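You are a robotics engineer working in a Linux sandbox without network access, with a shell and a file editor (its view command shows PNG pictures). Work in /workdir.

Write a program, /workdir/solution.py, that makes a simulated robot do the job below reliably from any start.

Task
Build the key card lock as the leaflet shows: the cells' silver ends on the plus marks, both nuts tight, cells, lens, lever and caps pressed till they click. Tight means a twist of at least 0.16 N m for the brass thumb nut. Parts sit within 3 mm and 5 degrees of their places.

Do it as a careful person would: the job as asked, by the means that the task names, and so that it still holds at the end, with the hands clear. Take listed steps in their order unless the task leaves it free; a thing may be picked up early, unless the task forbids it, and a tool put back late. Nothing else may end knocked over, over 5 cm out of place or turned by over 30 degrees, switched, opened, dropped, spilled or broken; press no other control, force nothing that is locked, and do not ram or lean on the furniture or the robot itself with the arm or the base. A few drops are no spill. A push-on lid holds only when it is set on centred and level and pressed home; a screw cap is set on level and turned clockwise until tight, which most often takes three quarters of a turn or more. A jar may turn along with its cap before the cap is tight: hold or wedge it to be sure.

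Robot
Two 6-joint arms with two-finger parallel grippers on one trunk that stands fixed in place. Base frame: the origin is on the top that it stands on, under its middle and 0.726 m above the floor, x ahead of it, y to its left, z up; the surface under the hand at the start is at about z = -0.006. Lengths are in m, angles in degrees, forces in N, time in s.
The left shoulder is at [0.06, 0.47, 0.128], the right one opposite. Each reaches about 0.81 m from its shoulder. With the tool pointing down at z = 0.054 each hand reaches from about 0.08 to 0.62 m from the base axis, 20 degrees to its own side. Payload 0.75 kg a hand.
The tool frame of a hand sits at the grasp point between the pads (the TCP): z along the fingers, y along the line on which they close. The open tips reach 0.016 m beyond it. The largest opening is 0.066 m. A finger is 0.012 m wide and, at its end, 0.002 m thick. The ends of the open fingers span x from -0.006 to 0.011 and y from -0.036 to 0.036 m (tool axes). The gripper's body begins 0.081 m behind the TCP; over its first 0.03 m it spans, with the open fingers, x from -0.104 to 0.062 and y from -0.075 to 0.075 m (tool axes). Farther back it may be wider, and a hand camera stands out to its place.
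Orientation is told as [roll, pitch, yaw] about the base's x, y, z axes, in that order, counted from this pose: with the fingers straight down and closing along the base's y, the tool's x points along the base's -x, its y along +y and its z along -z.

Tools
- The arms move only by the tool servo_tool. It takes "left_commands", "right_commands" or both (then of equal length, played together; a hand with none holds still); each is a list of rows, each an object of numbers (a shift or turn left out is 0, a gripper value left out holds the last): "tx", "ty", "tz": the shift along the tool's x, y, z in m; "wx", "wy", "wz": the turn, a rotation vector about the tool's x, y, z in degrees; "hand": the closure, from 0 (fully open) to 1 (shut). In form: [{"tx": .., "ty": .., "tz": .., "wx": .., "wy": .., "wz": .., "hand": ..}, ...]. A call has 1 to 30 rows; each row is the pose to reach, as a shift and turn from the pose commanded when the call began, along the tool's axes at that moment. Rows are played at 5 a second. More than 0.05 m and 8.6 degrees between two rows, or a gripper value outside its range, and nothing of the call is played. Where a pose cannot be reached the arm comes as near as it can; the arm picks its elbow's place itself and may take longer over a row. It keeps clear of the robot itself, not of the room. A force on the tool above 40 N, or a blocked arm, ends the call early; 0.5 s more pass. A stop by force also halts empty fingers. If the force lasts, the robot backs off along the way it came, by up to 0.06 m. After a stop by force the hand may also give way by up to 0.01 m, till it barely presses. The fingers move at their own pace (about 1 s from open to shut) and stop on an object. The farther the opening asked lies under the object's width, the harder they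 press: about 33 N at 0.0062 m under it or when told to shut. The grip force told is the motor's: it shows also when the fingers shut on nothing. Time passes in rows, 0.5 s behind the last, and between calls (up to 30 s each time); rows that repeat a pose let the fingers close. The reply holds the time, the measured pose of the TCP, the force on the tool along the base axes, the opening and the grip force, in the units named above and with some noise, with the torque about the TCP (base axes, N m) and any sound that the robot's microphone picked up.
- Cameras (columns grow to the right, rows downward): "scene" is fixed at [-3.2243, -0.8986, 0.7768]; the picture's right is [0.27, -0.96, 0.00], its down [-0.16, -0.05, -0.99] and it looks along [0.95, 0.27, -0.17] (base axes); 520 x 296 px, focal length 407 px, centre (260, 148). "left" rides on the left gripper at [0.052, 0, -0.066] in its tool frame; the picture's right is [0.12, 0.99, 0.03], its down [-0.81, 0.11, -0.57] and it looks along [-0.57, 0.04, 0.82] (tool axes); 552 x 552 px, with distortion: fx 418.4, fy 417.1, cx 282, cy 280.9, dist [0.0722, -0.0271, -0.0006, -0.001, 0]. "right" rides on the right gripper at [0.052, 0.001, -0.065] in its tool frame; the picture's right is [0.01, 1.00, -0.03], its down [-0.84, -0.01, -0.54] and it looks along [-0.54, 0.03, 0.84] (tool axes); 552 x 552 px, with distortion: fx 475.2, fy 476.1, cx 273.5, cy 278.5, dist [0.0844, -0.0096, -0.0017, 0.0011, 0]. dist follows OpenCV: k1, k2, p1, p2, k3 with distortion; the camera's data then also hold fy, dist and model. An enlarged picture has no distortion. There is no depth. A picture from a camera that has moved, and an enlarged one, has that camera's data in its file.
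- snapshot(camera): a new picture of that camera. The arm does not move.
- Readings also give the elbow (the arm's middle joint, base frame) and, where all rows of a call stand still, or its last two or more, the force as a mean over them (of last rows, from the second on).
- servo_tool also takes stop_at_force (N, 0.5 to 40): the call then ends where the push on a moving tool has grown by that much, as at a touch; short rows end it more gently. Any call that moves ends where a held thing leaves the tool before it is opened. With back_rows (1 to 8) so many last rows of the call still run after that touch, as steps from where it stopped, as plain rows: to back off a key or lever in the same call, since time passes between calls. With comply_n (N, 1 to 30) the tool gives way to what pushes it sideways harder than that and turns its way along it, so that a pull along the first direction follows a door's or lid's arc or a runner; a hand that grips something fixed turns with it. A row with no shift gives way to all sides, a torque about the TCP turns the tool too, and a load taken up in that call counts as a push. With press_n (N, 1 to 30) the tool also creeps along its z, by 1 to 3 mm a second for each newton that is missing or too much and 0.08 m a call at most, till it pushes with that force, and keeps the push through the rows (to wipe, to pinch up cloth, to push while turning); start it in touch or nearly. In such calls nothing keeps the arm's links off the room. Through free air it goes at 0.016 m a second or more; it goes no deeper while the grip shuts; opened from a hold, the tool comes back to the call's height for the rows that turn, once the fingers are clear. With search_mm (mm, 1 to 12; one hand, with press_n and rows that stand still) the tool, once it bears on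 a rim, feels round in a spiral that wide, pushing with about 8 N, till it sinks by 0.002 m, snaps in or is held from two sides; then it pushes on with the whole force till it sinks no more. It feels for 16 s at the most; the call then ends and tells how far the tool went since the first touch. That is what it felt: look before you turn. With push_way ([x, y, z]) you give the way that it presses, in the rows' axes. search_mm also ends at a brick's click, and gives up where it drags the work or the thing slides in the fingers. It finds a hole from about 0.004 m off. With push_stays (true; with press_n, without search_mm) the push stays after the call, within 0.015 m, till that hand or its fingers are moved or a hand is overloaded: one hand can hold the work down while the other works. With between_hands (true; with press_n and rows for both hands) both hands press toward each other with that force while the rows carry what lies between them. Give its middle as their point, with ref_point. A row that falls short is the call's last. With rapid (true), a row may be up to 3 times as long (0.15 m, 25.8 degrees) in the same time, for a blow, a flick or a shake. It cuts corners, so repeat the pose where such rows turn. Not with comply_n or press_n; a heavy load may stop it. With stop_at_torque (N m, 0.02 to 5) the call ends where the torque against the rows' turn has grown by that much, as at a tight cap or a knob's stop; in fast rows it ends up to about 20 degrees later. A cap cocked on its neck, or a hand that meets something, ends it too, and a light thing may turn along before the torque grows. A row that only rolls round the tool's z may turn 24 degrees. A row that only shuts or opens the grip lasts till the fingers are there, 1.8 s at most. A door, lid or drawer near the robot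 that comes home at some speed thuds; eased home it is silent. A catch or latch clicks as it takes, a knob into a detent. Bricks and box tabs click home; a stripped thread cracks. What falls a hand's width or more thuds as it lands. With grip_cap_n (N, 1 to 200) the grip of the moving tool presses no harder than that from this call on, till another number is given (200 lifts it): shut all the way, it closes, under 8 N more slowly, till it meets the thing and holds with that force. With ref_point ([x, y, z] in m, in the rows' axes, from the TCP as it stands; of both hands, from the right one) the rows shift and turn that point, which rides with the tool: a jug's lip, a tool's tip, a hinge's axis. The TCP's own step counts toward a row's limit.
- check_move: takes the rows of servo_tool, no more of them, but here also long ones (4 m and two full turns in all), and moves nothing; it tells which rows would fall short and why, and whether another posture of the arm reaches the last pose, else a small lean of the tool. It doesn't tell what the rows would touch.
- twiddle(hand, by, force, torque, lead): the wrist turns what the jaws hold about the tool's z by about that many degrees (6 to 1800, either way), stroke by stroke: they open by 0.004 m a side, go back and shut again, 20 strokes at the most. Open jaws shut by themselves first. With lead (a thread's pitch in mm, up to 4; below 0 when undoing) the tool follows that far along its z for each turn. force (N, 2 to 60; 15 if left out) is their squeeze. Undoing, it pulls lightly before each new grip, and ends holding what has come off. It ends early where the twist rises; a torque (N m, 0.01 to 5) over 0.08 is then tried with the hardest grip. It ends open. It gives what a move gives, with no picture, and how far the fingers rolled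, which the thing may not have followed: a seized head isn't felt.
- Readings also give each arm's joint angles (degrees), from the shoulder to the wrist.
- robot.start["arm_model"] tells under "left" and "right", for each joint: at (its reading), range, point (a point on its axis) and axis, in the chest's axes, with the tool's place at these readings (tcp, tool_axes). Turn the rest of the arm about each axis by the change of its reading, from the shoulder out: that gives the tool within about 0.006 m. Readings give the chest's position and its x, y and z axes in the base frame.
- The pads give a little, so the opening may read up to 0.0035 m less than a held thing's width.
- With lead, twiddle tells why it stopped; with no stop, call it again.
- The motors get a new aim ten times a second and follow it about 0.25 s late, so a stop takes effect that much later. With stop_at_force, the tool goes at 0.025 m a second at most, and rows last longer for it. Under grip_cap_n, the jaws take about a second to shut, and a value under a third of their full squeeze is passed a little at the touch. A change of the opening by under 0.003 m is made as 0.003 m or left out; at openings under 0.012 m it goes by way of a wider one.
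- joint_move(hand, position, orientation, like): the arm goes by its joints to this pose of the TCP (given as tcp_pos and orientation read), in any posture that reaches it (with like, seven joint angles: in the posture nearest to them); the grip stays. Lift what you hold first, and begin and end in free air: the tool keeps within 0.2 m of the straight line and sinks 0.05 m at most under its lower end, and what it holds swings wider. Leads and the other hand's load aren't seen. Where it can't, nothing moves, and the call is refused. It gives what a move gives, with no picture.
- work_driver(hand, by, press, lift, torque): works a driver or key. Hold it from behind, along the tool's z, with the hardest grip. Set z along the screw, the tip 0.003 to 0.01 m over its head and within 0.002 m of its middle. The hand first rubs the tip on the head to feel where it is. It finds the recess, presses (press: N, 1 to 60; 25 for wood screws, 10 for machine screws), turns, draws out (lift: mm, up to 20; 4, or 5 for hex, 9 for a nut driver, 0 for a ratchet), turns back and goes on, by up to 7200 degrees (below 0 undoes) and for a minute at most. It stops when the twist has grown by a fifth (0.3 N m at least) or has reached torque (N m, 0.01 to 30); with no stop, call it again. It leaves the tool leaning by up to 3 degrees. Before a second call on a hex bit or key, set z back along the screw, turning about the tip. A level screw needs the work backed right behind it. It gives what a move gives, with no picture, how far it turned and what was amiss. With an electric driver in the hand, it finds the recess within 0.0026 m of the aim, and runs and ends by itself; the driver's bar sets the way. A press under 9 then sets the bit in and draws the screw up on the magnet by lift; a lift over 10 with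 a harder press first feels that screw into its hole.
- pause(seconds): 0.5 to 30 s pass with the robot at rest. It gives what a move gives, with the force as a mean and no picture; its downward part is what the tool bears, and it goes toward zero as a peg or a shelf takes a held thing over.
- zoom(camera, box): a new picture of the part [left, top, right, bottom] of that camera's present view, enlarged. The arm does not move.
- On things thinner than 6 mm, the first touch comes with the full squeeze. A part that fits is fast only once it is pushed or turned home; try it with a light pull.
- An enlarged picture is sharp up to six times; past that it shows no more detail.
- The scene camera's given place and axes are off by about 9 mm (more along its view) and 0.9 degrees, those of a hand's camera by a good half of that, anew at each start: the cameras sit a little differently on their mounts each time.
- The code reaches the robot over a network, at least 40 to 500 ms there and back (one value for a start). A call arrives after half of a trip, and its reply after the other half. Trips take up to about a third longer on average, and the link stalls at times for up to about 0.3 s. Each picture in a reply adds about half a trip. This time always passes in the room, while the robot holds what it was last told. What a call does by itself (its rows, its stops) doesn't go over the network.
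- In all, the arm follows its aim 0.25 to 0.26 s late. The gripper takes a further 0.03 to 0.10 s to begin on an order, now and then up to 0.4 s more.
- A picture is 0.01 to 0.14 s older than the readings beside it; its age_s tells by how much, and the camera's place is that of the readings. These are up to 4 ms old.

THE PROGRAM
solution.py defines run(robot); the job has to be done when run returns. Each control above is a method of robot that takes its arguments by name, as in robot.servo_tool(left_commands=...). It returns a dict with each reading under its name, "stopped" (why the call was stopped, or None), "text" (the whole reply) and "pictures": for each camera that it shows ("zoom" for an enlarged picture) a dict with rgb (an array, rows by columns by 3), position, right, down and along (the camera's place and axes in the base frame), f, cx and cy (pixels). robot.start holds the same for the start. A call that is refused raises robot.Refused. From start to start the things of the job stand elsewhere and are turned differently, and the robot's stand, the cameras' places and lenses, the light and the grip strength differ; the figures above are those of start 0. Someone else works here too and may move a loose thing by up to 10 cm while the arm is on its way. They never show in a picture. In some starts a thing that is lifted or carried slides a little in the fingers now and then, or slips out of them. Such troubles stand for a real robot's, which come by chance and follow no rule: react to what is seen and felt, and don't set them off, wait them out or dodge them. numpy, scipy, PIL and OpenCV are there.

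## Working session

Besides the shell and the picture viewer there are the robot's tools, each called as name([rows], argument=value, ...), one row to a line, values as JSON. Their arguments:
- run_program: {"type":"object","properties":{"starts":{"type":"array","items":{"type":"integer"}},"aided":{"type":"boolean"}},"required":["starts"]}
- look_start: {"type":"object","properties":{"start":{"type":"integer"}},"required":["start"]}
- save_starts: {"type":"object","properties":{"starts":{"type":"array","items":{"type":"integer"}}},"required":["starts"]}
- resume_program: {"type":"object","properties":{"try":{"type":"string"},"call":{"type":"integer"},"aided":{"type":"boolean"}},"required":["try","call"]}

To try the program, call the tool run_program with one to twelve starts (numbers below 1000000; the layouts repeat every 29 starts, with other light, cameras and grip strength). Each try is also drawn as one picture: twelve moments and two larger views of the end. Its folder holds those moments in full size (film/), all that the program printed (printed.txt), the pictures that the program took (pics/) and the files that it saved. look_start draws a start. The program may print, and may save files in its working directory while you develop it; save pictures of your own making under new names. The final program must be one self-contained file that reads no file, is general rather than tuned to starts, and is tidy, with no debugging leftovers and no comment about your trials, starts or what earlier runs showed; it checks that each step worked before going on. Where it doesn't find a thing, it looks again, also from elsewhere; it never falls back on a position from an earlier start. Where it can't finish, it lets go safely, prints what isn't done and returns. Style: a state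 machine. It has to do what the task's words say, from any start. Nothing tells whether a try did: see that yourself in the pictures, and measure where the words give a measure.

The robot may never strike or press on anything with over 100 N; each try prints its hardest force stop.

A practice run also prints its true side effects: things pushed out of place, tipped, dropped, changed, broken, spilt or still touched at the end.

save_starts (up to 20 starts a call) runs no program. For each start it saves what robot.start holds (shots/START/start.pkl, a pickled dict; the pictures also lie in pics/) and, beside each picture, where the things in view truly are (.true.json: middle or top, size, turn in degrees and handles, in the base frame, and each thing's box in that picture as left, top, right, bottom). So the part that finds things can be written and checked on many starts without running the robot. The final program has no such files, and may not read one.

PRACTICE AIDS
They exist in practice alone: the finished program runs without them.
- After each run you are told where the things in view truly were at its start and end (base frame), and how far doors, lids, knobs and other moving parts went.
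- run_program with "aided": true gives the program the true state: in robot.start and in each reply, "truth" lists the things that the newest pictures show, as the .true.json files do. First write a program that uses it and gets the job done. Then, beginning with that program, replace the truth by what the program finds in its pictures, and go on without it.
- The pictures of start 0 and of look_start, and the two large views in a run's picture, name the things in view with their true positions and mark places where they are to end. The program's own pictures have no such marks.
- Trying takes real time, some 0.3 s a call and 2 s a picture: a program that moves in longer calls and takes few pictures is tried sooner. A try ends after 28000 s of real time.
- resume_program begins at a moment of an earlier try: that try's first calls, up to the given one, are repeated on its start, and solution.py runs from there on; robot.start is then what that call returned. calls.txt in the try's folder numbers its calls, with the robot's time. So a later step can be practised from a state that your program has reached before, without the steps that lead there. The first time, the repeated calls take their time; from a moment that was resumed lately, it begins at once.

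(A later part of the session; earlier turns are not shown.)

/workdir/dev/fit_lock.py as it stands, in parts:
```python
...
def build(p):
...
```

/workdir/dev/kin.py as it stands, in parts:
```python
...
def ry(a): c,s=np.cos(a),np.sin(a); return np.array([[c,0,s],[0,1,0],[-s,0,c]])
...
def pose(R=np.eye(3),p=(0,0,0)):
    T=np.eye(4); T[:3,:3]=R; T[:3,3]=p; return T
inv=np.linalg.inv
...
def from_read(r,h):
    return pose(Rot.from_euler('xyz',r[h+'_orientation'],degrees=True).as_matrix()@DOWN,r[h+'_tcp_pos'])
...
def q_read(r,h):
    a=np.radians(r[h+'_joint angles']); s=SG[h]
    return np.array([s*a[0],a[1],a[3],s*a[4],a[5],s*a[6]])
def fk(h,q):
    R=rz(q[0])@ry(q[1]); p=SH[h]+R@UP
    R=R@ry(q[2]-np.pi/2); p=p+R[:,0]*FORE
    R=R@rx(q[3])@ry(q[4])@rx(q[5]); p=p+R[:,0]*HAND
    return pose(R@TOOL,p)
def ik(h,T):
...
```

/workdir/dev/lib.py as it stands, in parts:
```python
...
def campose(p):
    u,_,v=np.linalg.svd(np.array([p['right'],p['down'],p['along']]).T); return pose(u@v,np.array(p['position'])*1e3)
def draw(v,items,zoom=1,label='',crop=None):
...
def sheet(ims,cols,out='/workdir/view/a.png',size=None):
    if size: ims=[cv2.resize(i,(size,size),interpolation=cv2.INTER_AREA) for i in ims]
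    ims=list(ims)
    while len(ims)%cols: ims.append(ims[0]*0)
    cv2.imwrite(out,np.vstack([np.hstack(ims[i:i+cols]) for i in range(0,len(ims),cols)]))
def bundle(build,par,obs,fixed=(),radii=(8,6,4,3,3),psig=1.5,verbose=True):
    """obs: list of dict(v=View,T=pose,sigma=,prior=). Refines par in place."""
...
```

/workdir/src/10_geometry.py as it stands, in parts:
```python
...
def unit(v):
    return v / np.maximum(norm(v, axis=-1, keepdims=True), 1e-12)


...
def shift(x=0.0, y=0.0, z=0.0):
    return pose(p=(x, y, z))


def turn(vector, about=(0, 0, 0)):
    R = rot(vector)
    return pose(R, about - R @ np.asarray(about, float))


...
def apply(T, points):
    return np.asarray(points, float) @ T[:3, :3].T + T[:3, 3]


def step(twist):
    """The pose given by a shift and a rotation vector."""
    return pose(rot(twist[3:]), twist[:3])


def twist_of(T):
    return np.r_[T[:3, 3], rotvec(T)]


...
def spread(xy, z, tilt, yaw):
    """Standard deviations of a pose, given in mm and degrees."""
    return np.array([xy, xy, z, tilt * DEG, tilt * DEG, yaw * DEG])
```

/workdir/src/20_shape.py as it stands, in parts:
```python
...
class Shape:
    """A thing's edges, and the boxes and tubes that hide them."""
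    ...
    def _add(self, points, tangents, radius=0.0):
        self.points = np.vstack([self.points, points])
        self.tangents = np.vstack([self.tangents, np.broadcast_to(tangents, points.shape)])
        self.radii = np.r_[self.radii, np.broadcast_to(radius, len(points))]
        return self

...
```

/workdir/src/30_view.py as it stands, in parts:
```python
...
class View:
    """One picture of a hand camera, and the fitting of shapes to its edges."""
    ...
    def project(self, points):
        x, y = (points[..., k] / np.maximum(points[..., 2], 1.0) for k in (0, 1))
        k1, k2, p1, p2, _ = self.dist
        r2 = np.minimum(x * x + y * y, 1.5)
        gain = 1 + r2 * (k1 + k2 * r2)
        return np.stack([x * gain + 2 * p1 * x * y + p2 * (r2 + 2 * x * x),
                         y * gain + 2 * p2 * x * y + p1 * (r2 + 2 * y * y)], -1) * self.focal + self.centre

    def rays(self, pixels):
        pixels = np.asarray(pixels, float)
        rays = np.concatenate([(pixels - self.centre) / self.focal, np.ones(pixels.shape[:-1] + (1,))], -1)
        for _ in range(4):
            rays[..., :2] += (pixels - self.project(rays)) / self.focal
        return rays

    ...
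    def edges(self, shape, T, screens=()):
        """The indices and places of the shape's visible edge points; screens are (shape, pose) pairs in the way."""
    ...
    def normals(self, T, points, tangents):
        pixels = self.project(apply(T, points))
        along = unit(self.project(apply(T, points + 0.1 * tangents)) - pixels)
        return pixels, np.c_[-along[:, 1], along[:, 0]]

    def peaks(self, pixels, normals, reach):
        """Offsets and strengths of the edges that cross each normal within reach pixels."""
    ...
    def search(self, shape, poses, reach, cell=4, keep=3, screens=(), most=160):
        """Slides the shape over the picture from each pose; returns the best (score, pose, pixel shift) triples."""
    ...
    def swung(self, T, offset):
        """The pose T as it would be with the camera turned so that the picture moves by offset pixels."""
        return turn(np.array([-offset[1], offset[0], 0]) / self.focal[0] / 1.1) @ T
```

```bash
cd /workdir/dev && cat > fit_lock2.py <<'E'
from fit_lock import *
p1,obs=pickle.load(open('/tmp/obs1.pkl','rb'))
p1.update(pw=.7,m0=26.6,m1=51.7,mw=1.3,mi=2.4,mc=1.1,kt=9.9,kb=8.85)
S=build(p1)
for o in obs:
    v=View(o['pic']); v.blocked=o['mask']; T0=o['T']
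    c=v.search(S,[shift(0,0,z)@turn(Z*a*DEG)@T0 for a in (-3,0,3) for z in (-8,0,8)],40,4,3,most=400)
    f=max([v.fit(S,v.swung(T,k),spread(20,20,5,5),16) for _,T,k in c]+[v.fit(S,T0,spread(20,20,5,5),6)],key=lambda f:f.score); o['T']=f.T
L=pickle.load(open('/workdir/runs/008_start5/log.pkl','rb')); zs=[]
for o in obs:
    if o['run']=='008':
        v=View(L[o['i']+1]['pic']); v0=View(o['pic'])
        g=np.stack(np.meshgrid(np.arange(552.),np.arange(552.)),-1)
        m=cv2.remap(o['mask'],v0.project(v.rays(g)).astype('f4'),None,cv2.INTER_NEAREST)
        zs.append(dict(pic=L[o['i']+1]['pic'],mask=m,T=o['T'].copy(),sigma=spread(5,5,2,2),i=o['i']+1,o=o))
bundle(build,p1,obs+zs,fixed=('sx',),radii=(4,3,3,3,2,2))
print(np.array([o['score'] for o in obs]))
print('zoom vs plain',np.std([twist_of(z['T']@inv(z['o']['T'])) for z in zs],0)*[1,1,1,57,57,57],np.mean([twist_of(z['T']@inv(z['o']['T'])) for z in zs],0)*[1,1,1,57,57,57])
pickle.dump((p1,obs,zs),open('/tmp/obs2.pkl','wb'))
S=build(p1)
sheet([draw(View(o['pic']),[(S,o['T'])],1.4) for o in zs if o['i'] in(10,30,55,65)],2)
E
time python3 fit_lock2.py
```

```text
score 0.650 bx=189.29, by=45.95, bz=-3.43, bb=-31.19, px=166.19, py=24.96, sx=157.00, sr=5.77, sh=22.63, tr=2.88, th=36.98, cx=181.79, cr=4.69, ch=-1.81, h0=-143.37, h1=-31.40, hy=25.28, hz=2.19, hw=2.49, hh=12.14, dx0=-136.91, dx1=-96.67, dx2=-94.00, dw=-107.52, dp=-102.16, pitch=56.07, dy=15.49, dh=4.79, dn=1.89, pl=3.61?, pw=0.67, g0=-19.73, g1=16.97, gy=16.45, gr=4.03, gh=3.53, pr=1.94, ph=8.94, r0=-20.61, r1=17.88, ry0=-20.30, ry1=-14.58, m0=26.55, m1=51.81, my=23.30, mh=5.71, mw=1.39, mi=2.56, mc=1.21, ux=79.72, ur=17.40, ub=12.47, ut=13.48, uh=5.67, uc=0.94, kx=118.34, kr=11.52, kb=8.68, kt=9.63, kh=7.50, c0=-132.83, c1=-98.02, cl=2.80, ci=7.38, co=9.66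, cz=8.40
[0.53 0.6  0.64 0.61 0.59 0.63 0.67 0.63 0.63 0.55 0.64 0.67 0.66 0.67 0.69 0.57 0.67 0.67 0.61 0.67 0.63 0.61 0.66 0.65 0.66 0.65 0.74 0.67 0.63 0.65 0.62 0.65 0.63 0.67 0.69 0.65 0.7  0.64 0.66
 0.67 0.71 0.64 0.72 0.65 0.58 0.7  0.64 0.69 0.67 0.67 0.69 0.63 0.68 0.64 0.7  0.68 0.67]
zoom vs plain [0.41 0.5  0.21 0.19 0.15 0.09] [ 0.09  0.11 -0.01  0.04 -0.05 -0.02]
real	0m44.630s
user	0m46.396s
sys	0m0.432s
```

View /workdir/view/a.png

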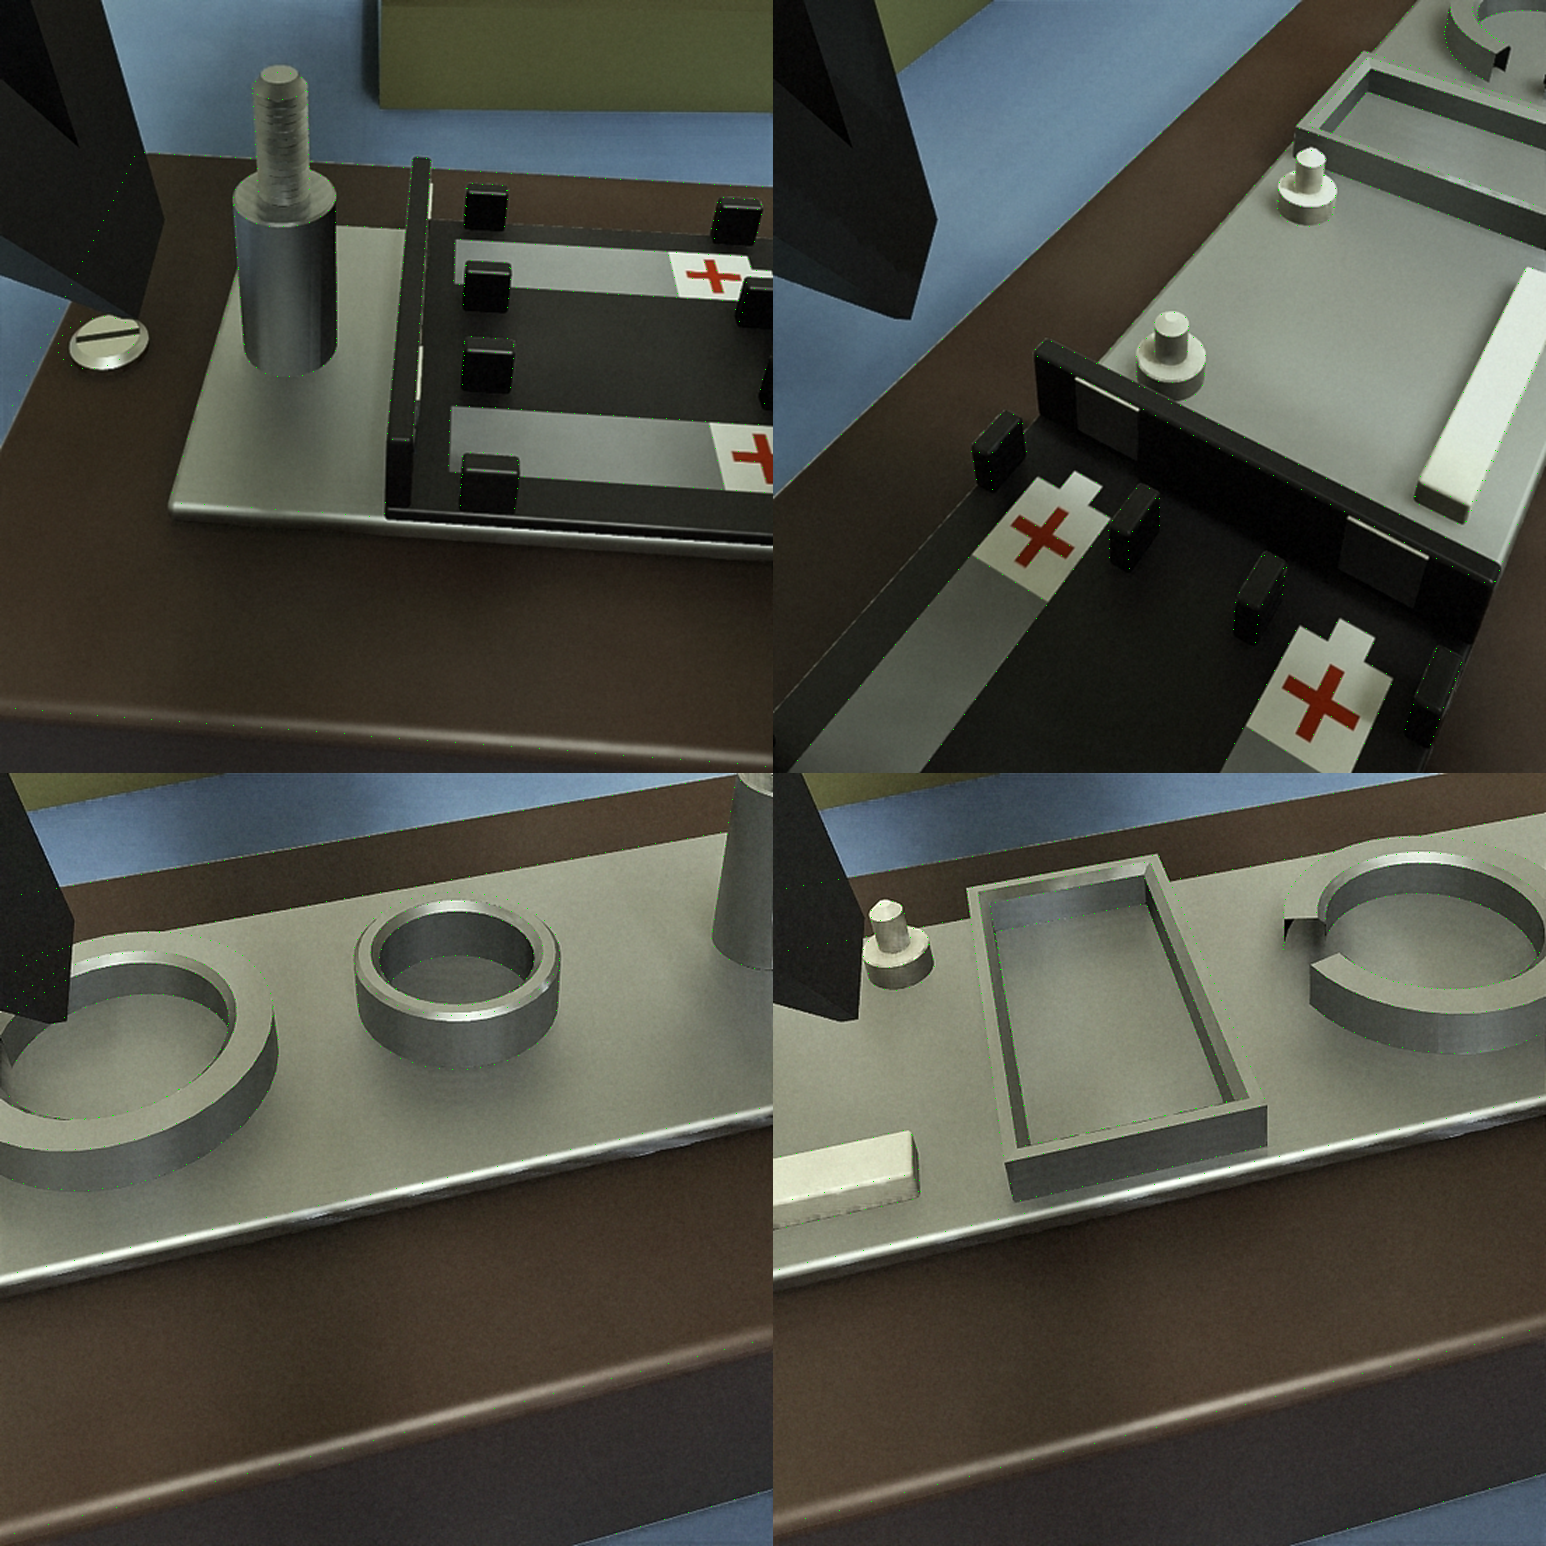

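```bash
cd /workdir/dev && cat > errmodel.py <<'E'
from lib import *
import kin
p1,obs,zs=pickle.load(open('/tmp/obs2.pkl','rb'))
def mm(T): T=T.copy(); T[:3,3]*=1e3; return T
def m_(T): T=T.copy(); T[:3,3]/=1e3; return T
D=[]
for o in obs:
    e=o['e']; h=e['h']; T=kin.from_read(e['read'],h); C=campose(e['pic'])
    D.append(dict(h=h,T=mm(T),C=C,qj=kin.q_read(e['read'],h),qt=kin.ik(h,T),qc=kin.ik(h,e['cmd']),M=o['T']))
Xs={}
for h in ('left','right'):
    xs=np.array([twist_of(inv(d['T'])@d['C']) for d in D if d['h']==h]); Xs[h]=step(np.median(xs,0)); print(h,'mount sd',xs.std(0)*[1,1,1,57,57,57])
    xs=np.array([twist_of(inv(mm(kin.fk(h,d['qj'])))@d['C']) for d in D if d['h']==h]); print(h,'mount by joints sd',xs.std(0)*[1,1,1,57,57,57])
    xs=np.array([twist_of(inv(mm(kin.fk(h,d['qj'])))@d['T']) for d in D if d['h']==h]); print(h,'tcp by joints sd',xs.std(0)*[1,1,1,57,57,57],xs.mean(0)*[1,1,1,57,57,57])
for d in D: d['qp']=kin.ik(d['h'],m_(d['C']@inv(Xs[d['h']])))
def grav(h,q):
    def U(q):
        R=kin.ry(q[1]); e=R@kin.UP; R=R@kin.ry(q[2]-np.pi/2); w=e+R[:,0]*.3; T=kin.fk(h,q)
        return 9.81*(.8*e[2]*.7+.7*(e[2]+w[2])/2+.9*(w[2]+T[2,2]*.09-T[2,0]*.01))
    return np.array([(U(q)-U(q+1e-5*np.eye(6)[j]))/1e-5 for j in range(6)])
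def run(key,flex,play):
    for d in D: d['g']=grav(d['h'],d[key])
    def res(x,raw=False):
        B=pose(rot(Z*x[3]*DEG),x[:3]); out=[]
        for d in D:
            y=x[5:29] if d['h']=='left' else x[29:53]
            q=d[key]+DEG*(y[:6]+flex*y[12:18]*d['g']+play*y[18:24]*np.tanh(d['g']/.05))
            C=mm(kin.fk(d['h'],q))@Xs[d['h']]@step(y[6:12]*[1,1,1,DEG,DEG,DEG])
            M=d['M'].copy(); M[:3,3]*=1+x[4]/100
            if raw:
                Tt=B@inv(M)@inv(Xs[d['h']]@step(y[6:12]*[1,1,1,DEG,DEG,DEG])); qq=kin.ik(d['h'],m_(Tt)); out.append(np.r_[(qq-q)/DEG if qq is not None else np.zeros(6),twist_of(inv(d['T'])@Tt)/[1,1,1,DEG,DEG,DEG]])
            else: out.append(twist_of(inv(C)@B@inv(M))/[1,1,1,DEG/3,DEG/3,DEG/3])
        if raw: return np.array(out)
        return np.r_[np.ravel(out),x[5:]/10]
    x=np.zeros(53); x[:4]=276,8,25,-86.4
    r=least_squares(res,x,loss='soft_l1'); x=r.x; R=r.fun[:len(D)*6].reshape(-1,6)*[1,1,1,1/3,1/3,1/3]
    print(key,flex,play,'rms',R.std(0),'base',x[:5]); print(x[5:].reshape(2,24))
    return res(x,True)
run('qp',0,0); run('qj',1,0); run('qt',1,0); run('qp',1,1); R=run('qp',1,0)
for d,r in list(zip(D,R))[:28]: print(d['h'][0],r,(d['qc']-d['qp'])/DEG,d['g'][1:])
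E
time python3 errmodel.py
```

```text
left mount sd [0.33 0.26 0.28 0.07 0.12 0.1 ]
left mount by joints sd [0.28 0.28 0.35 0.06 0.12 0.1 ]
left tcp by joints sd [0.3  0.24 0.28 0.05 0.05 0.05] [-0.13 -0.03 -0.01  0.01 -0.03 -0.05]
right mount sd [0.28 0.2  0.42 0.11 0.09 0.06]
right mount by joints sd [0.32 0.28 0.49 0.12 0.09 0.07]
right tcp by joints sd [0.21 0.24 0.29 0.04 0.05 0.04] [-0.08 -0.04  0.02 -0.   -0.04  0.05]Traceback (most recent call last):
  File "/workdir/dev/errmodel.py", line 39, in <module>
    run('qp',0,0); run('qj',1,0); run('qt',1,0); run('qp',1,1); R=run('qp',1,0)
    ~~~^^^^^^^^^^
  File "/workdir/dev/errmodel.py", line 22, in run
    for d in D: d['g']=grav(d['h'],d[key])
                       ~~~~^^^^^^^^^^^^^^^
  File "/workdir/dev/errmodel.py", line 20, in grav
    return np.array([(U(q)-U(q+1e-5*np.eye(6)[j]))/1e-5 for j in range(6)])
                      ~^^^
  File "/workdir/dev/errmodel.py", line 18, in U
    R=kin.ry(q[1]); e=R@kin.UP; R=R@kin.ry(q[2]-np.pi/2); w=e+R[:,0]*.3; T=kin.fk(h,q)
             ~^^^
TypeError: 'NoneType' object is not subscriptable

real	0m0.474s
user	0m0.561s
sys	0m0.061s
```

```bash
cd /workdir/dev && python3 - <<'E'
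s=open('errmodel.py').read()
s=s.replace("for d in D: d['qp']=kin.ik(d['h'],m_(d['C']@inv(Xs[d['h']])))","""for d in D:
    d['qp']=least_squares(lambda q:np.r_[(q-d['qj'])/(.04*DEG),twist_of(inv(d['T'])@mm(kin.fk(d['h'],q)))/[.15,.15,.15,.04*DEG,.04*DEG,.04*DEG]],d['qj']).x
    d['qt']=least_squares(lambda q:np.r_[(q-d['qj'])/(.5*DEG),twist_of(inv(d['T'])@mm(kin.fk(d['h'],q)))/[.1,.1,.1,.04*DEG,.04*DEG,.04*DEG]],d['qj']).x""")
open('errmodel.py','w').write(s)
E
time python3 errmodel.py | tail -n +7
```

```text
qp 0 0 rms [0.93 0.8  0.59 0.3  0.26 0.15] base [282.21  13.48  28.39 -86.78   1.19]
[[ 0.05 -0.04  0.07 -0.93 -1.75  1.07  1.57  5.4   2.7  -0.05  0.35 -0.71 -0.   -0.    0.    0.   -0.   -0.    0.    0.   -0.   -0.    0.   -0.  ]
 [-1.39 -0.32  0.01  2.77  0.39  1.73  1.33 -1.97  3.93 -0.08 -0.06  0.48  0.    0.    0.    0.    0.    0.    0.    0.    0.    0.    0.    0.  ]]
qj 1 0 rms [0.9  0.8  0.56 0.24 0.26 0.16] base [281.7   13.47  29.85 -86.77   1.27]
[[ 0.01 -0.4  -0.04 -0.97 -1.72  0.99  1.56  5.89  1.73 -0.02  0.39 -0.7   0.    0.04  0.04 -0.87 -0.54  0.77  0.    0.   -0.    0.   -0.    0.  ]
 [-1.35 -0.63 -0.44  2.78  0.47  1.77  1.38 -1.5   2.89 -0.02 -0.07  0.5  -0.    0.03  0.13 -0.56 -0.68 -0.72  0.    0.    0.    0.    0.    0.  ]]
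qt 1 0 rms [0.94 0.79 0.54 0.25 0.26 0.16] base [281.66  13.54  30.19 -86.78   1.26]
[[ 0.01 -0.45  0.15 -0.97 -1.7   1.03  1.6   5.9   1.62 -0.    0.39 -0.68 -0.    0.04 -0.01 -0.79 -0.51  0.59  0.    0.   -0.    0.    0.   -0.  ]
 [-1.33 -0.62  0.01  2.79  0.5   1.76  1.39 -1.48  2.8   0.03 -0.08  0.48  0.    0.03 -0.   -0.66 -0.61 -0.59  0.    0.    0.    0.    0.    0.  ]]
qp 1 1 rms [0.94 0.78 0.53 0.23 0.25 0.16] base [281.64  13.52  30.15 -86.77   1.27]
[[ 0.   -0.23  0.07 -0.97 -1.69  1.01  1.59  5.82  1.67 -0.01  0.39 -0.69 -0.    0.04 -0.01 -0.31 -0.21  0.12 -0.   -0.23  0.07 -0.12 -0.06  0.08]
 [-1.33 -0.31  0.01  2.79  0.5   1.76  1.39 -1.5   2.77  0.   -0.07  0.49  0.    0.03 -0.   -0.83 -0.96 -0.13  0.   -0.31  0.01  0.04  0.08 -0.02]]
qp 1 0 rms [0.92 0.78 0.53 0.24 0.25 0.16] base [281.67  13.5   30.06 -86.78   1.26]
[[ 0.01 -0.43  0.16 -0.97 -1.7   1.02  1.59  5.84  1.68 -0.01  0.39 -0.69 -0.    0.04 -0.02 -0.82 -0.5   0.92  0.   -0.    0.    0.   -0.   -0.  ]
 [-1.33 -0.61 -0.05  2.79  0.48  1.77  1.38 -1.53  2.82  0.01 -0.08  0.5   0.    0.03  0.02 -0.65 -0.63 -0.44  0.    0.    0.    0.    0.    0.  ]]
l [-0.57  0.11 -0.35  0.59  0.21 -0.56 -0.86 -7.72 -0.73  1.03 -1.23  1.24] [ 0.18  1.79 -3.66 -0.6   1.68  0.19] [ 8.01  3.44  0.03 -0.17  0.01]
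l [-0.04  0.45 -0.82  0.06  0.18 -0.42 -0.92 -8.48 -0.3   2.2  -0.23  0.85] [ 0.11  0.56 -1.15 -0.57  0.07 -0.41] [ 8.67  3.73  0.21  0.09 -0.02]
l [-0.14 -0.06  0.17  0.19 -0.11 -0.17  1.96 -5.78 -0.76  1.93  0.25  0.83] [ 0.12 -1.53 -0.36 -0.11  0.34  0.02] [ 6.49  3.71 -0.19  0.08 -0.  ]
l [ 0.15  0.07 -0.06 -0.27  0.1   0.14 -5.41 -3.09 -0.41  1.3  -1.55  1.33] [ 0.23  0.11 -0.19 -0.74 -0.15  0.31] [ 8.28  3.59  0.08 -0.08 -0.01]
l [ 0.24  0.19 -0.14 -0.25  0.09  0.32 -5.27  2.91  0.18 -0.27 -1.89  1.61] [ 0.25 -2.06  0.1  -0.16  0.57  0.12] [ 7.86  3.47  0.03 -0.19 -0.02]
l [ 0.06 -0.26  0.48 -0.13 -0.43  0.09 -5.51  1.93  0.05 -0.63 -1.82  1.55] [-0.08  0.32 -1.63 -0.21  1.07 -0.14] [ 8.66  3.4  -0.08 -0.27 -0.01]
l [-0.12  0.01 -0.08  0.24  0.13 -0.25 -2.09 -6.44 -1.52  1.72 -0.83  0.53] [ 0.14 -2.14  0.72 -0.46 -0.57  0.01] [ 6.55  3.79 -0.06  0.25 -0.02]
l [ 0.01 -0.02  0.05 -0.05 -0.   -0.03  1.98 -6.02 -0.67  1.96  0.51  0.94] [ 0.25  0.85 -1.75 -0.65  0.86 -0.23] [ 7.07  3.65  0.02 -0.01  0.  ]
l [-0.05 -0.34  0.68  0.   -0.44 -0.13 -5.4   0.2   0.22 -0.37 -1.83  1.33] [-0.08 -0.17 -0.02 -0.2  -0.23  0.07] [ 8.16  3.46 -0.23 -0.19  0.01]
l [-0.16  0.32 -0.58  0.32  0.3  -0.31  2.35 -8.13 -1.16  1.88  0.26  0.81] [ 0.22 -1.58  0.55 -0.48 -0.19  0.01] [ 5.17  3.67  0.33  0.02 -0.02]
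l [ 0.38  0.12  0.08 -0.68  0.02  0.58  2.21 -6.22 -0.71  1.84  1.51  0.39] [ 0.24 -0.24  0.28 -0.52 -0.43  0.31] [ 6.56  3.7   0.17  0.13 -0.01]
l [-0.25  0.1  -0.12  0.38  0.19 -0.36 -7.03 -0.77 -1.   -0.2  -1.8   0.72] [-0.    0.07 -0.51 -0.54 -0.12  0.69] [ 6.94  3.8  -0.12  0.21  0.02]
l [ 0.27 -0.31  0.7  -0.44 -0.26  0.12 -2.2  -4.74  0.05  2.08 -0.29  1.53] [ 0.23 -0.06 -0.32 -0.62 -0.11 -0.35] [ 9.17  3.43  0.09 -0.19  0.  ]
l [-0.13 -0.84  1.49  0.19 -0.91 -0.11 -4.88 -0.28 -0.16 -0.55 -1.89  1.48] [-0.19 -2.18 -0.2  -0.22  0.17  0.13] [ 9.03  3.44 -0.15 -0.21  0.  ]
r [ 0.06 -0.15  0.27 -0.19 -0.5   0.11 -3.66 -1.73 -1.15  0.5   1.63  4.52] [ 0.21  0.36 -0.17  0.58 -0.83  0.04] [5.78 3.6  0.25 0.14 0.03]
r [-0.04 -1.14  2.05  0.04 -1.3  -0.21 -3.66 -1.87 -5.    0.95  2.63  2.2 ] [-0.49 -0.42  0.73  0.93 -0.64 -0.03] [ 8.53  3.49 -0.01 -0.03 -0.  ]
r [ 0.25  0.44 -0.99 -0.57  0.67  0.59  3.88  3.12 -8.02 -0.54  2.4   3.35] [-0.41 -1.57  0.42  1.18  0.08 -0.75] [ 5.83  3.67 -0.28  0.02  0.01]
r [ 0.09 -0.47  0.79 -0.08 -0.67  0.08  0.42 -4.34 -0.43 -0.78  2.55  2.78] [-0.29  0.35 -0.89  0.53 -0.03 -0.86] [ 7.02  3.61  0.25 -0.07 -0.02]
r [ 0.08  0.02  0.   -0.11 -0.06 -0.01 -1.28  0.94 -4.67 -2.24  0.15  4.09] [-0.46 -1.44  0.23  1.17 -0.32 -0.79] [ 5.05  3.87 -0.13  0.28  0.03]
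r [ 0.12 -0.57  1.02 -0.16 -0.6   0.24 -3.08 -3.92 -0.79 -0.03  2.51  2.83] [-0.17 -0.3  -0.12  0.53 -0.13  0.15] [ 9.11  3.63  0.27 -0.03 -0.01]
r [-0.37 -0.16  0.24  0.62 -0.1  -0.52 -3.64 -0.18 -3.71  0.95  2.64  3.95] [-0.32 -2.53  1.06  1.26 -0.52 -0.18] [6.61 3.83 0.09 0.16 0.02]
r [-0.    0.29 -0.29 -0.01  0.2  -0.02 -0.44  0.03 -2.91 -1.33 -1.63  4.26] [-0.32 -1.52  0.4   1.   -0.44 -0.58] [ 4.09  3.91 -0.07  0.29 -0.02]
r [ 0.09 -0.2   0.36 -0.09 -0.34  0.11 -0.26 -3.21 -1.68 -0.89  2.31  3.6 ] [-0.17 -0.07 -0.41  0.85 -0.07 -0.1 ] [ 6.98  3.7   0.19  0.06 -0.  ]
r [-0.06 -0.15  0.24  0.1  -0.24 -0.1  -0.56 -1.62 -4.52 -0.86  2.83  3.26] [-0.44  0.01 -0.02  1.01 -0.14 -0.29] [ 7.44  3.6  -0.   -0.03 -0.  ]
r [ 0.09  0.04 -0.07 -0.09  0.15  0.04 -1.58 -2.23 -2.28 -0.09  2.01  4.07] [-0.03 -1.92  0.11  0.74 -0.1  -0.08] [5.94 3.85 0.19 0.22 0.02]
r [ 0.03 -0.24  0.45 -0.01 -0.28  0.    4.15 -1.65  0.07 -2.84 -0.43  1.9 ] [-0.28 -0.92  1.16  0.71 -0.57 -0.16] [ 8.71  3.49  0.15 -0.17 -0.01]
r [ 0.24 -0.22  0.28 -0.48 -0.19  0.41  0.77 -2.62 -3.64 -1.88  0.47  4.1 ] [-0.11 -2.3   0.54  1.02 -0.53  0.  ] [7.56 3.74 0.05 0.19 0.  ]
r [ 0.16  0.13 -0.16 -0.16  0.2   0.14  0.12 -1.43 -2.63 -0.48  2.02  4.09] [ 0.04 -1.76  0.18  0.85 -0.05  0.02] [4.96 3.85 0.14 0.22 0.02]
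real	0m22.978s
user	0m31.238s
sys	0m0.066s
```

```bash
cd /workdir/dev && python3 - <<'E'
s=open('errmodel.py').read()
s=s[:s.index('def run(')]+'''
for d in D: d['g']=grav(d['h'],d['qp'])
N=dict(off=6,mount=6,flex=6,base=5,link=3,gain=6,ecc=12,back=6,ecc2=12)
def cam(d,y):
    q=d['qp']; q=q+DEG*(y['off']+y['flex']*d['g']+y['gain']*q+y['ecc'][:6]*np.sin(q)+y['ecc'][6:]*np.cos(q)+y['ecc2'][:6]*np.sin(2*q)+y['ecc2'][6:]*np.cos(2*q)+y['back']*d['dir'])
    up,fo=kin.UP,kin.FORE; kin.UP=up*(1+y['link'][0]/300); kin.FORE=fo+y['link'][1]/1e3
    T=mm(kin.fk(d['h'],q)); kin.UP,kin.FORE=up,fo
    return shift(*y['base'][:3])@turn(np.r_[y['base'][3:],0]*DEG,kin.SH[d['h']]*1e3)@T@Xs[d['h']]@step(y['mount']*[1,1,1,DEG,DEG,DEG])
for a,b in zip([D[0]]+D,D): b['dir']=np.sign(b['qp']-a['qp'])
B=pose(rot(Z*-86.78*DEG),[282,13.5,29]); W=np.array([1,1,1,DEG/3,DEG/3,DEG/3])
def r1(d,y,x):
    M=d['M'].copy(); M[:3,3]*=1.012+x[4]/100; P=shift(0,0,130)
    return twist_of(inv(cam(d,y)@P)@shift(*x[:3])@B@turn(Z*x[3]*DEG)@inv(M)@P)/W
y0={h:{k:np.zeros(n) for k,n in N.items()} for h in Xs}
y0['left'].update(off=np.array([.05,-.04,.07,-.93,-1.75,1.07]),mount=np.array([1.57,5.4,2.7,-.05,.35,-.71]))
y0['right'].update(off=np.array([-1.39,-.32,0,2.77,.39,1.73]),mount=np.array([1.33,-1.97,3.93,-.08,-.06,.48]))
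r0=np.ravel([r1(d,y0[d['h']],np.zeros(5)) for d in D]); J={}
J['x']=np.array([np.ravel([r1(d,y0[d['h']],np.eye(5)[j]*.01) for d in D])-r0 for j in range(5)]).T*100
for k,n in N.items():
    J[k]=np.array([np.ravel([r1(d,{**y0[h],k:y0[h][k]+np.eye(n)[j]*.01} if d['h']==h else y0[d['h']],np.zeros(5)) for d in D])-r0 for h in Xs for j in range(n)]).T*100
for ks in ([],['base'],['link'],['gain'],['ecc'],['back'],['flex'],['base','link'],['base','back'],['base','link','back','flex'],['base','link','back','flex','ecc']):
    A=np.hstack([J[k] for k in ['x','off','mount']+ks]); H=np.linalg.inv(A.T@A+np.eye(A.shape[1])*.02); x=-H@A.T@r0; R=(r0+A@x).reshape(-1,6)*[1,1,1,1/3,1/3,1/3]
    print(ks,R.std(0)*np.sqrt(len(r0)/(len(r0)-len(x))),x[:5])
    if len(ks)==4:
        i=29
        for k in ks: print('  ',k,x[i:i+2*N[k]],'+-',.4*np.sqrt(np.diag(H))[i:i+N[k]]); i+=2*N[k]
'''
open('errmodel2.py','w').write(s)
E
time python3 errmodel2.py | tail -n +7
```

```text
[] [0.54 0.45 0.59 0.32 0.27 0.15] [ 1.06  0.28 -2.43  0.03  0.04]
['base'] [0.41 0.41 0.55 0.29 0.27 0.16] [-0.35  0.14 -2.12  0.01  0.24]
['link'] [0.46 0.38 0.53 0.32 0.27 0.16] [-1.46 -0.01 -1.77  0.01 -0.15]
['gain'] [0.51 0.4  0.49 0.27 0.27 0.18] [-0.78 -0.02 -0.77  0.02  0.26]
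['ecc'] [0.53 0.41 0.43 0.26 0.28 0.17] [-0.44  0.48 -0.72  0.05  0.06]
['back'] [0.5  0.43 0.58 0.29 0.28 0.16] [ 0.49  0.16 -1.32  0.02  0.11]
['flex'] [0.52 0.39 0.54 0.27 0.27 0.16] [-0.34  0.21  0.64  0.04  0.08]
['base', 'link'] [0.41 0.41 0.53 0.29 0.27 0.16] [-1.16 -0.16 -1.5  -0.01 -0.26]
['base', 'back'] [0.39 0.38 0.55 0.28 0.27 0.16] [-0.6   0.07 -1.59  0.    0.29]
['base', 'link', 'back', 'flex'] [0.42 0.34 0.54 0.27 0.26 0.17] [-1.27 -0.2   0.24 -0.02 -0.08]
   base [ 0.61  0.21  1.53  0.   -0.09  0.66 -0.01 -1.77  0.28 -0.18] +- [2.51 2.18 1.76 0.23 0.14]
   link [-0.42 -1.65  0.   -0.54 -1.68  0.  ] +- [1.05 1.02 2.83]
   back [ 0.03  0.06  0.05  0.01  0.06  0.07  0.   -0.02 -0.03 -0.07  0.01  0.03] +- [0.01 0.02 0.02 0.03 0.03 0.03]
   flex [ 0.   -0.03 -0.03 -0.87 -0.57 -3.02  0.    0.01 -0.06 -1.   -0.54 -2.02] +- [2.83 0.02 0.08 0.25 0.17 2.07]
['base', 'link', 'back', 'flex', 'ecc'] [0.44 0.37 0.43 0.26 0.27 0.16] [-1.04 -0.49  0.57 -0.02 -0.3 ]
real	0m1.664s
user	0m1.856s
sys	0m0.060s
```

```bash
cd /workdir/dev && cat > fit_fing.py <<'E'
exec(open('errmodel.py').read().split('for d in D:\n')[0].replace('print(','(lambda *a:0)('))
L=pickle.load(open('/workdir/runs/008_start5/log.pkl','rb'))
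mo={'left':[1.59,5.84,2.2,-.01,.39,-.69],'right':[1.38,-1.7,3.3,0,-.08,.5]}
par=dict(xa=-5,xb=5,zt=16,sa=.1,sb=.25,t0=1,ty=.3,sc=.25,y0=0,gain=0,lean=0)
def build(p,gap):
    s=Shape(1.5); g=gap/2*(1+p['gain'])+p['y0']; Ln=42
    for k in (-1,1):
        z=p['zt']; g2=g+p['lean']*Ln
        s._add(np.linspace((p['xa']+1,k*g,z),(p['xb']-1,k*g,z),12),X)
        for a,b in (((p['xa'],k*g,z),(p['xa']-p['sa']*Ln,k*g2,z-Ln)),((p['xb'],k*g,z),(p['xb']+p['sb']*Ln,k*g2,z-Ln)),((p['xb'],k*(g+p['t0']),z),(p['xb']+p['sc']*Ln,k*(g+p['t0']+p['ty']*Ln),z-Ln))):
            s._add(np.linspace(a,b,30)[1:],unit(np.subtract(b,a)))
    return s
O=[]
for i,e in enumerate(L):
    if e['tag']=='fingers':
        h=e['h']; Xm=Xs[h]@step(np.array(mo[h])*[1,1,1,DEG,DEG,DEG]); O.append(dict(v=View(e['pic']),h=h,X=Xm,gap=e['read'][h+'_finger_gap']*1e3))
print([o['gap'] for o in O])
# first guess from hand-picked pixels (picture turned by 180)
for o,pts in ((O[0],[(189,306),(180,344),(77,0),(0,190),(478,333),(486,375),(552,205)]),(O[3],[(825-552,312),(819-552,352),(777-552,0),(938-552,323),(940-552,365),(1033-552,0)]),(O[13],[(1259-1104,828-552),(1256-1104,868-552),(1128-1104,0),(1540-1104,795-552),(1556-1104,834-552),(1627-1104,0)])):
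    for p in pts:
        r=o['X'][:3,:3]@o['v'].rays(551-np.array(p)); k=np.sign(r[1]); print(o['X'][:3,3]+r*(k*o['gap']/2-o['X'][1,3])/r[1],end=' ')
    print()
pickle.dump([{k:v for k,v in o.items() if k!='v'} for o in O],open('/tmp/f.pkl','wb'))
E
python3 fit_fing.py
```

```text
[65.9, 52.900000000000006, 40.0, 25.9, 12.9, 0.0, 65.9, 65.9, 52.900000000000006, 40.0, 25.9, 12.9, 0.0, 65.9]
[-0.65 32.95 13.55] [ 8.54 32.95 14.99] [ -5.98  32.95 -48.73] [ 18.73  32.95 -43.53] [ -1.49 -32.95  13.39] [  8.48 -32.95  12.47] [ -8.18 -32.95 -20.14] 
[-1.77 12.95 14.32] [ 7.93 12.95 15.44] [  3.94  12.95 -53.9 ] [ -0.97 -12.95  12.36] [  9.73 -12.95  10.42] [-13.44 -12.95 -46.73] 
[-2.7  32.95 16.94] [ 7.93 32.95 16.55] [ -8.57  32.95 -38.05] [ -1.3  -32.95  14.25] [  9.13 -32.95  14.45] [ -9.96 -32.95 -31.8 ] 
```

```bash
cd /workdir/dev && python3 - <<'E'
s=open('fit_fing.py').read()
s=s[:s.index('# first guess')]+'''
par.update(xa=-1.5,xb=8.7,zt=14.5,sa=.15,sb=.2,sc=.2,t0=.6,ty=.3)
names=[n for n in par]; sig=np.array([5,5,5,.3,.3,2,.3,.3,1,.02,.05])
def unpack(x): return {n:par[n]+x[12+i] for i,n in enumerate(names)},{h:step(x[6*j:6*j+6]*[1,1,1,DEG,DEG,DEG]) for j,h in enumerate(('left','right'))}
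def prior(x): return np.r_[x[:12]/np.tile([.4,.4,1.5,.25,.25,2],2),x[12:]/sig,(x[12+names.index('sb')]-x[12+names.index('sc')])/.01]
# lines picked by hand: (view, finger, edge index, two pixels)
picks=[(0,1,0,(189,306),(77,0)),(0,1,1,(180,344),(0,190)),(0,1,2,(178,344),(0,281)),(0,-1,0,(478,333),(552,205)),(0,-1,2,(487,375),(552,373)),(3,1,0,(273,312),(225,0)),(3,1,2,(265,352),(0,238)),(3,-1,0,(386,323),(481,0)),(3,-1,2,(390,365),(552,338)),(13,1,0,(155,276),(24,0)),(13,1,2,(150,316),(0,272)),(13,-1,0,(436,243),(523,0)),(13,-1,2,(454,282),(552,252))]
def r0(x):
    p,M=unpack(x); out=[]
    for i,k,e,a,b in picks:
        o=O[i]; S=build(p,o['gap']); j=(k>0)*99+12+29*e; P=S.points[[j,j+28]]; P[0]-=(P[1]-P[0])/28
        u=551-o['v'].project(apply(inv(M[o['h']]@o['X']),P)); t=unit(u[1]-u[0]); out+=[*(u[0]-a),(b-u[0])@[-t[1],t[0]]]
    return np.r_[np.array(out)/1.5,prior(x)]
r=least_squares(r0,np.zeros(12+len(names)),loss='soft_l1'); x=r.x; print(r.fun[:39],unpack(x)[0],x[:12])
for radius in (6,4,3):
    p,M=unpack(x); D=[]
    for o in O:
        if o['gap']<5: continue
        S=build(p,o['gap']); T=inv(M[o['h']]@o['X']); v=o['v']; idx,P=v.edges(S,T); px,n=v.normals(T,P,S.tangents[idx]); wh,st=v.peaks(px,n,radius)
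        D.append((o,idx,px+n*wh[:,:1],n,st[:,0]))
    def r1(x):
        p,M=unpack(x)
        return np.r_[np.concatenate([w*np.sum((o['v'].project(apply(inv(M[o['h']]@o['X']),build(p,o['gap']).points[idx]))-q)*n,1) for o,idx,q,n,w in D])/2,prior(x)]
    r=least_squares(r1,x,loss='soft_l1',f_scale=1,max_nfev=12); x=r.x; print(np.median(np.abs(r.fun))*2,{k:round(float(v),3) for k,v in unpack(x)[0].items()},x[:12])
p,M=unpack(x)
ims=[]
for i in (0,4,11):
    o=O[i]; o['v'].rgb=(255*(o['v'].rgb/255)**.5).astype('u1'); ims.append(draw(o['v'],[(build(p,o['gap']),inv(M[o['h']]@o['X']))]))
sheet(ims,3)
'''
open('fit_fing.py','w').write(s)
E
python3 fit_fing.py
```

```text
[65.9, 52.900000000000006, 40.0, 25.9, 12.9, 0.0, 65.9, 65.9, 52.900000000000006, 40.0, 25.9, 12.9, 0.0, 65.9]
[ 1.51 -0.2  -1.62 -0.1   0.36  0.14 -0.24  0.22 -0.63  0.22 -0.96 -0.66  0.31  1.19  2.8  -0.7   0.53 -0.5  -1.42  0.55  0.9  -0.51 -0.   -0.24 -1.41  0.59  2.89 -0.14 -0.66 -0.07 -0.37 -0.72  3.54
 -0.26  1.24 -5.44 -0.39 -0.04  8.5 ] {'xa': np.float64(-1.6915941953353653), 'xb': np.float64(8.523837812021716), 'zt': np.float64(14.700840604594003), 'sa': np.float64(0.19897623608802645), 'sb': np.float64(0.12277692421064404), 't0': np.float64(0.5242092285229004), 'ty': np.float64(0.6605309686884585), 'sc': np.float64(0.12736611916901164), 'y0': np.float64(0.24696442447039457), 'gain': np.float64(-0.008064867854668062), 'lean': np.float64(0.03852153463570593)} [-0.16 -0.6   0.73 -2.06  0.19 -0.08  0.17  0.25 -0.76 -0.26 -0.18 -0.52]
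0.4776612097090157 {'xa': -1.707, 'xb': 9.327, 'zt': 14.698, 'sa': 0.287, 'sb': 0.07, 't0': -0.782, 'ty': 0.543, 'sc': 0.162, 'y0': 0.036, 'gain': 0.001, 'lean': 0.072} [-0.03 -0.15  0.85 -0.83  0.17  0.51  0.02  0.45 -0.88  0.55 -0.54  0.37]
0.31940079518905223 {'xa': -1.56, 'xb': 9.363, 'zt': 14.542, 'sa': 0.321, 'sb': 0.061, 't0': -0.739, 'ty': 0.55, 'sc': 0.164, 'y0': 0.037, 'gain': -0.001, 'lean': 0.086} [ 0.01  0.06  0.87 -0.23  0.1   0.87 -0.01  0.46 -0.88  0.6  -0.61  0.38]
0.24575598926783881 {'xa': -1.512, 'xb': 9.333, 'zt': 14.446, 'sa': 0.34, 'sb': 0.056, 't0': -0.496, 'ty': 0.534, 'sc': 0.169, 'y0': 0.024, 'gain': -0.002, 'lean': 0.094} [ 0.    0.1   0.91 -0.09  0.14  0.96 -0.    0.38 -0.9   0.39 -0.44  0.12]
```

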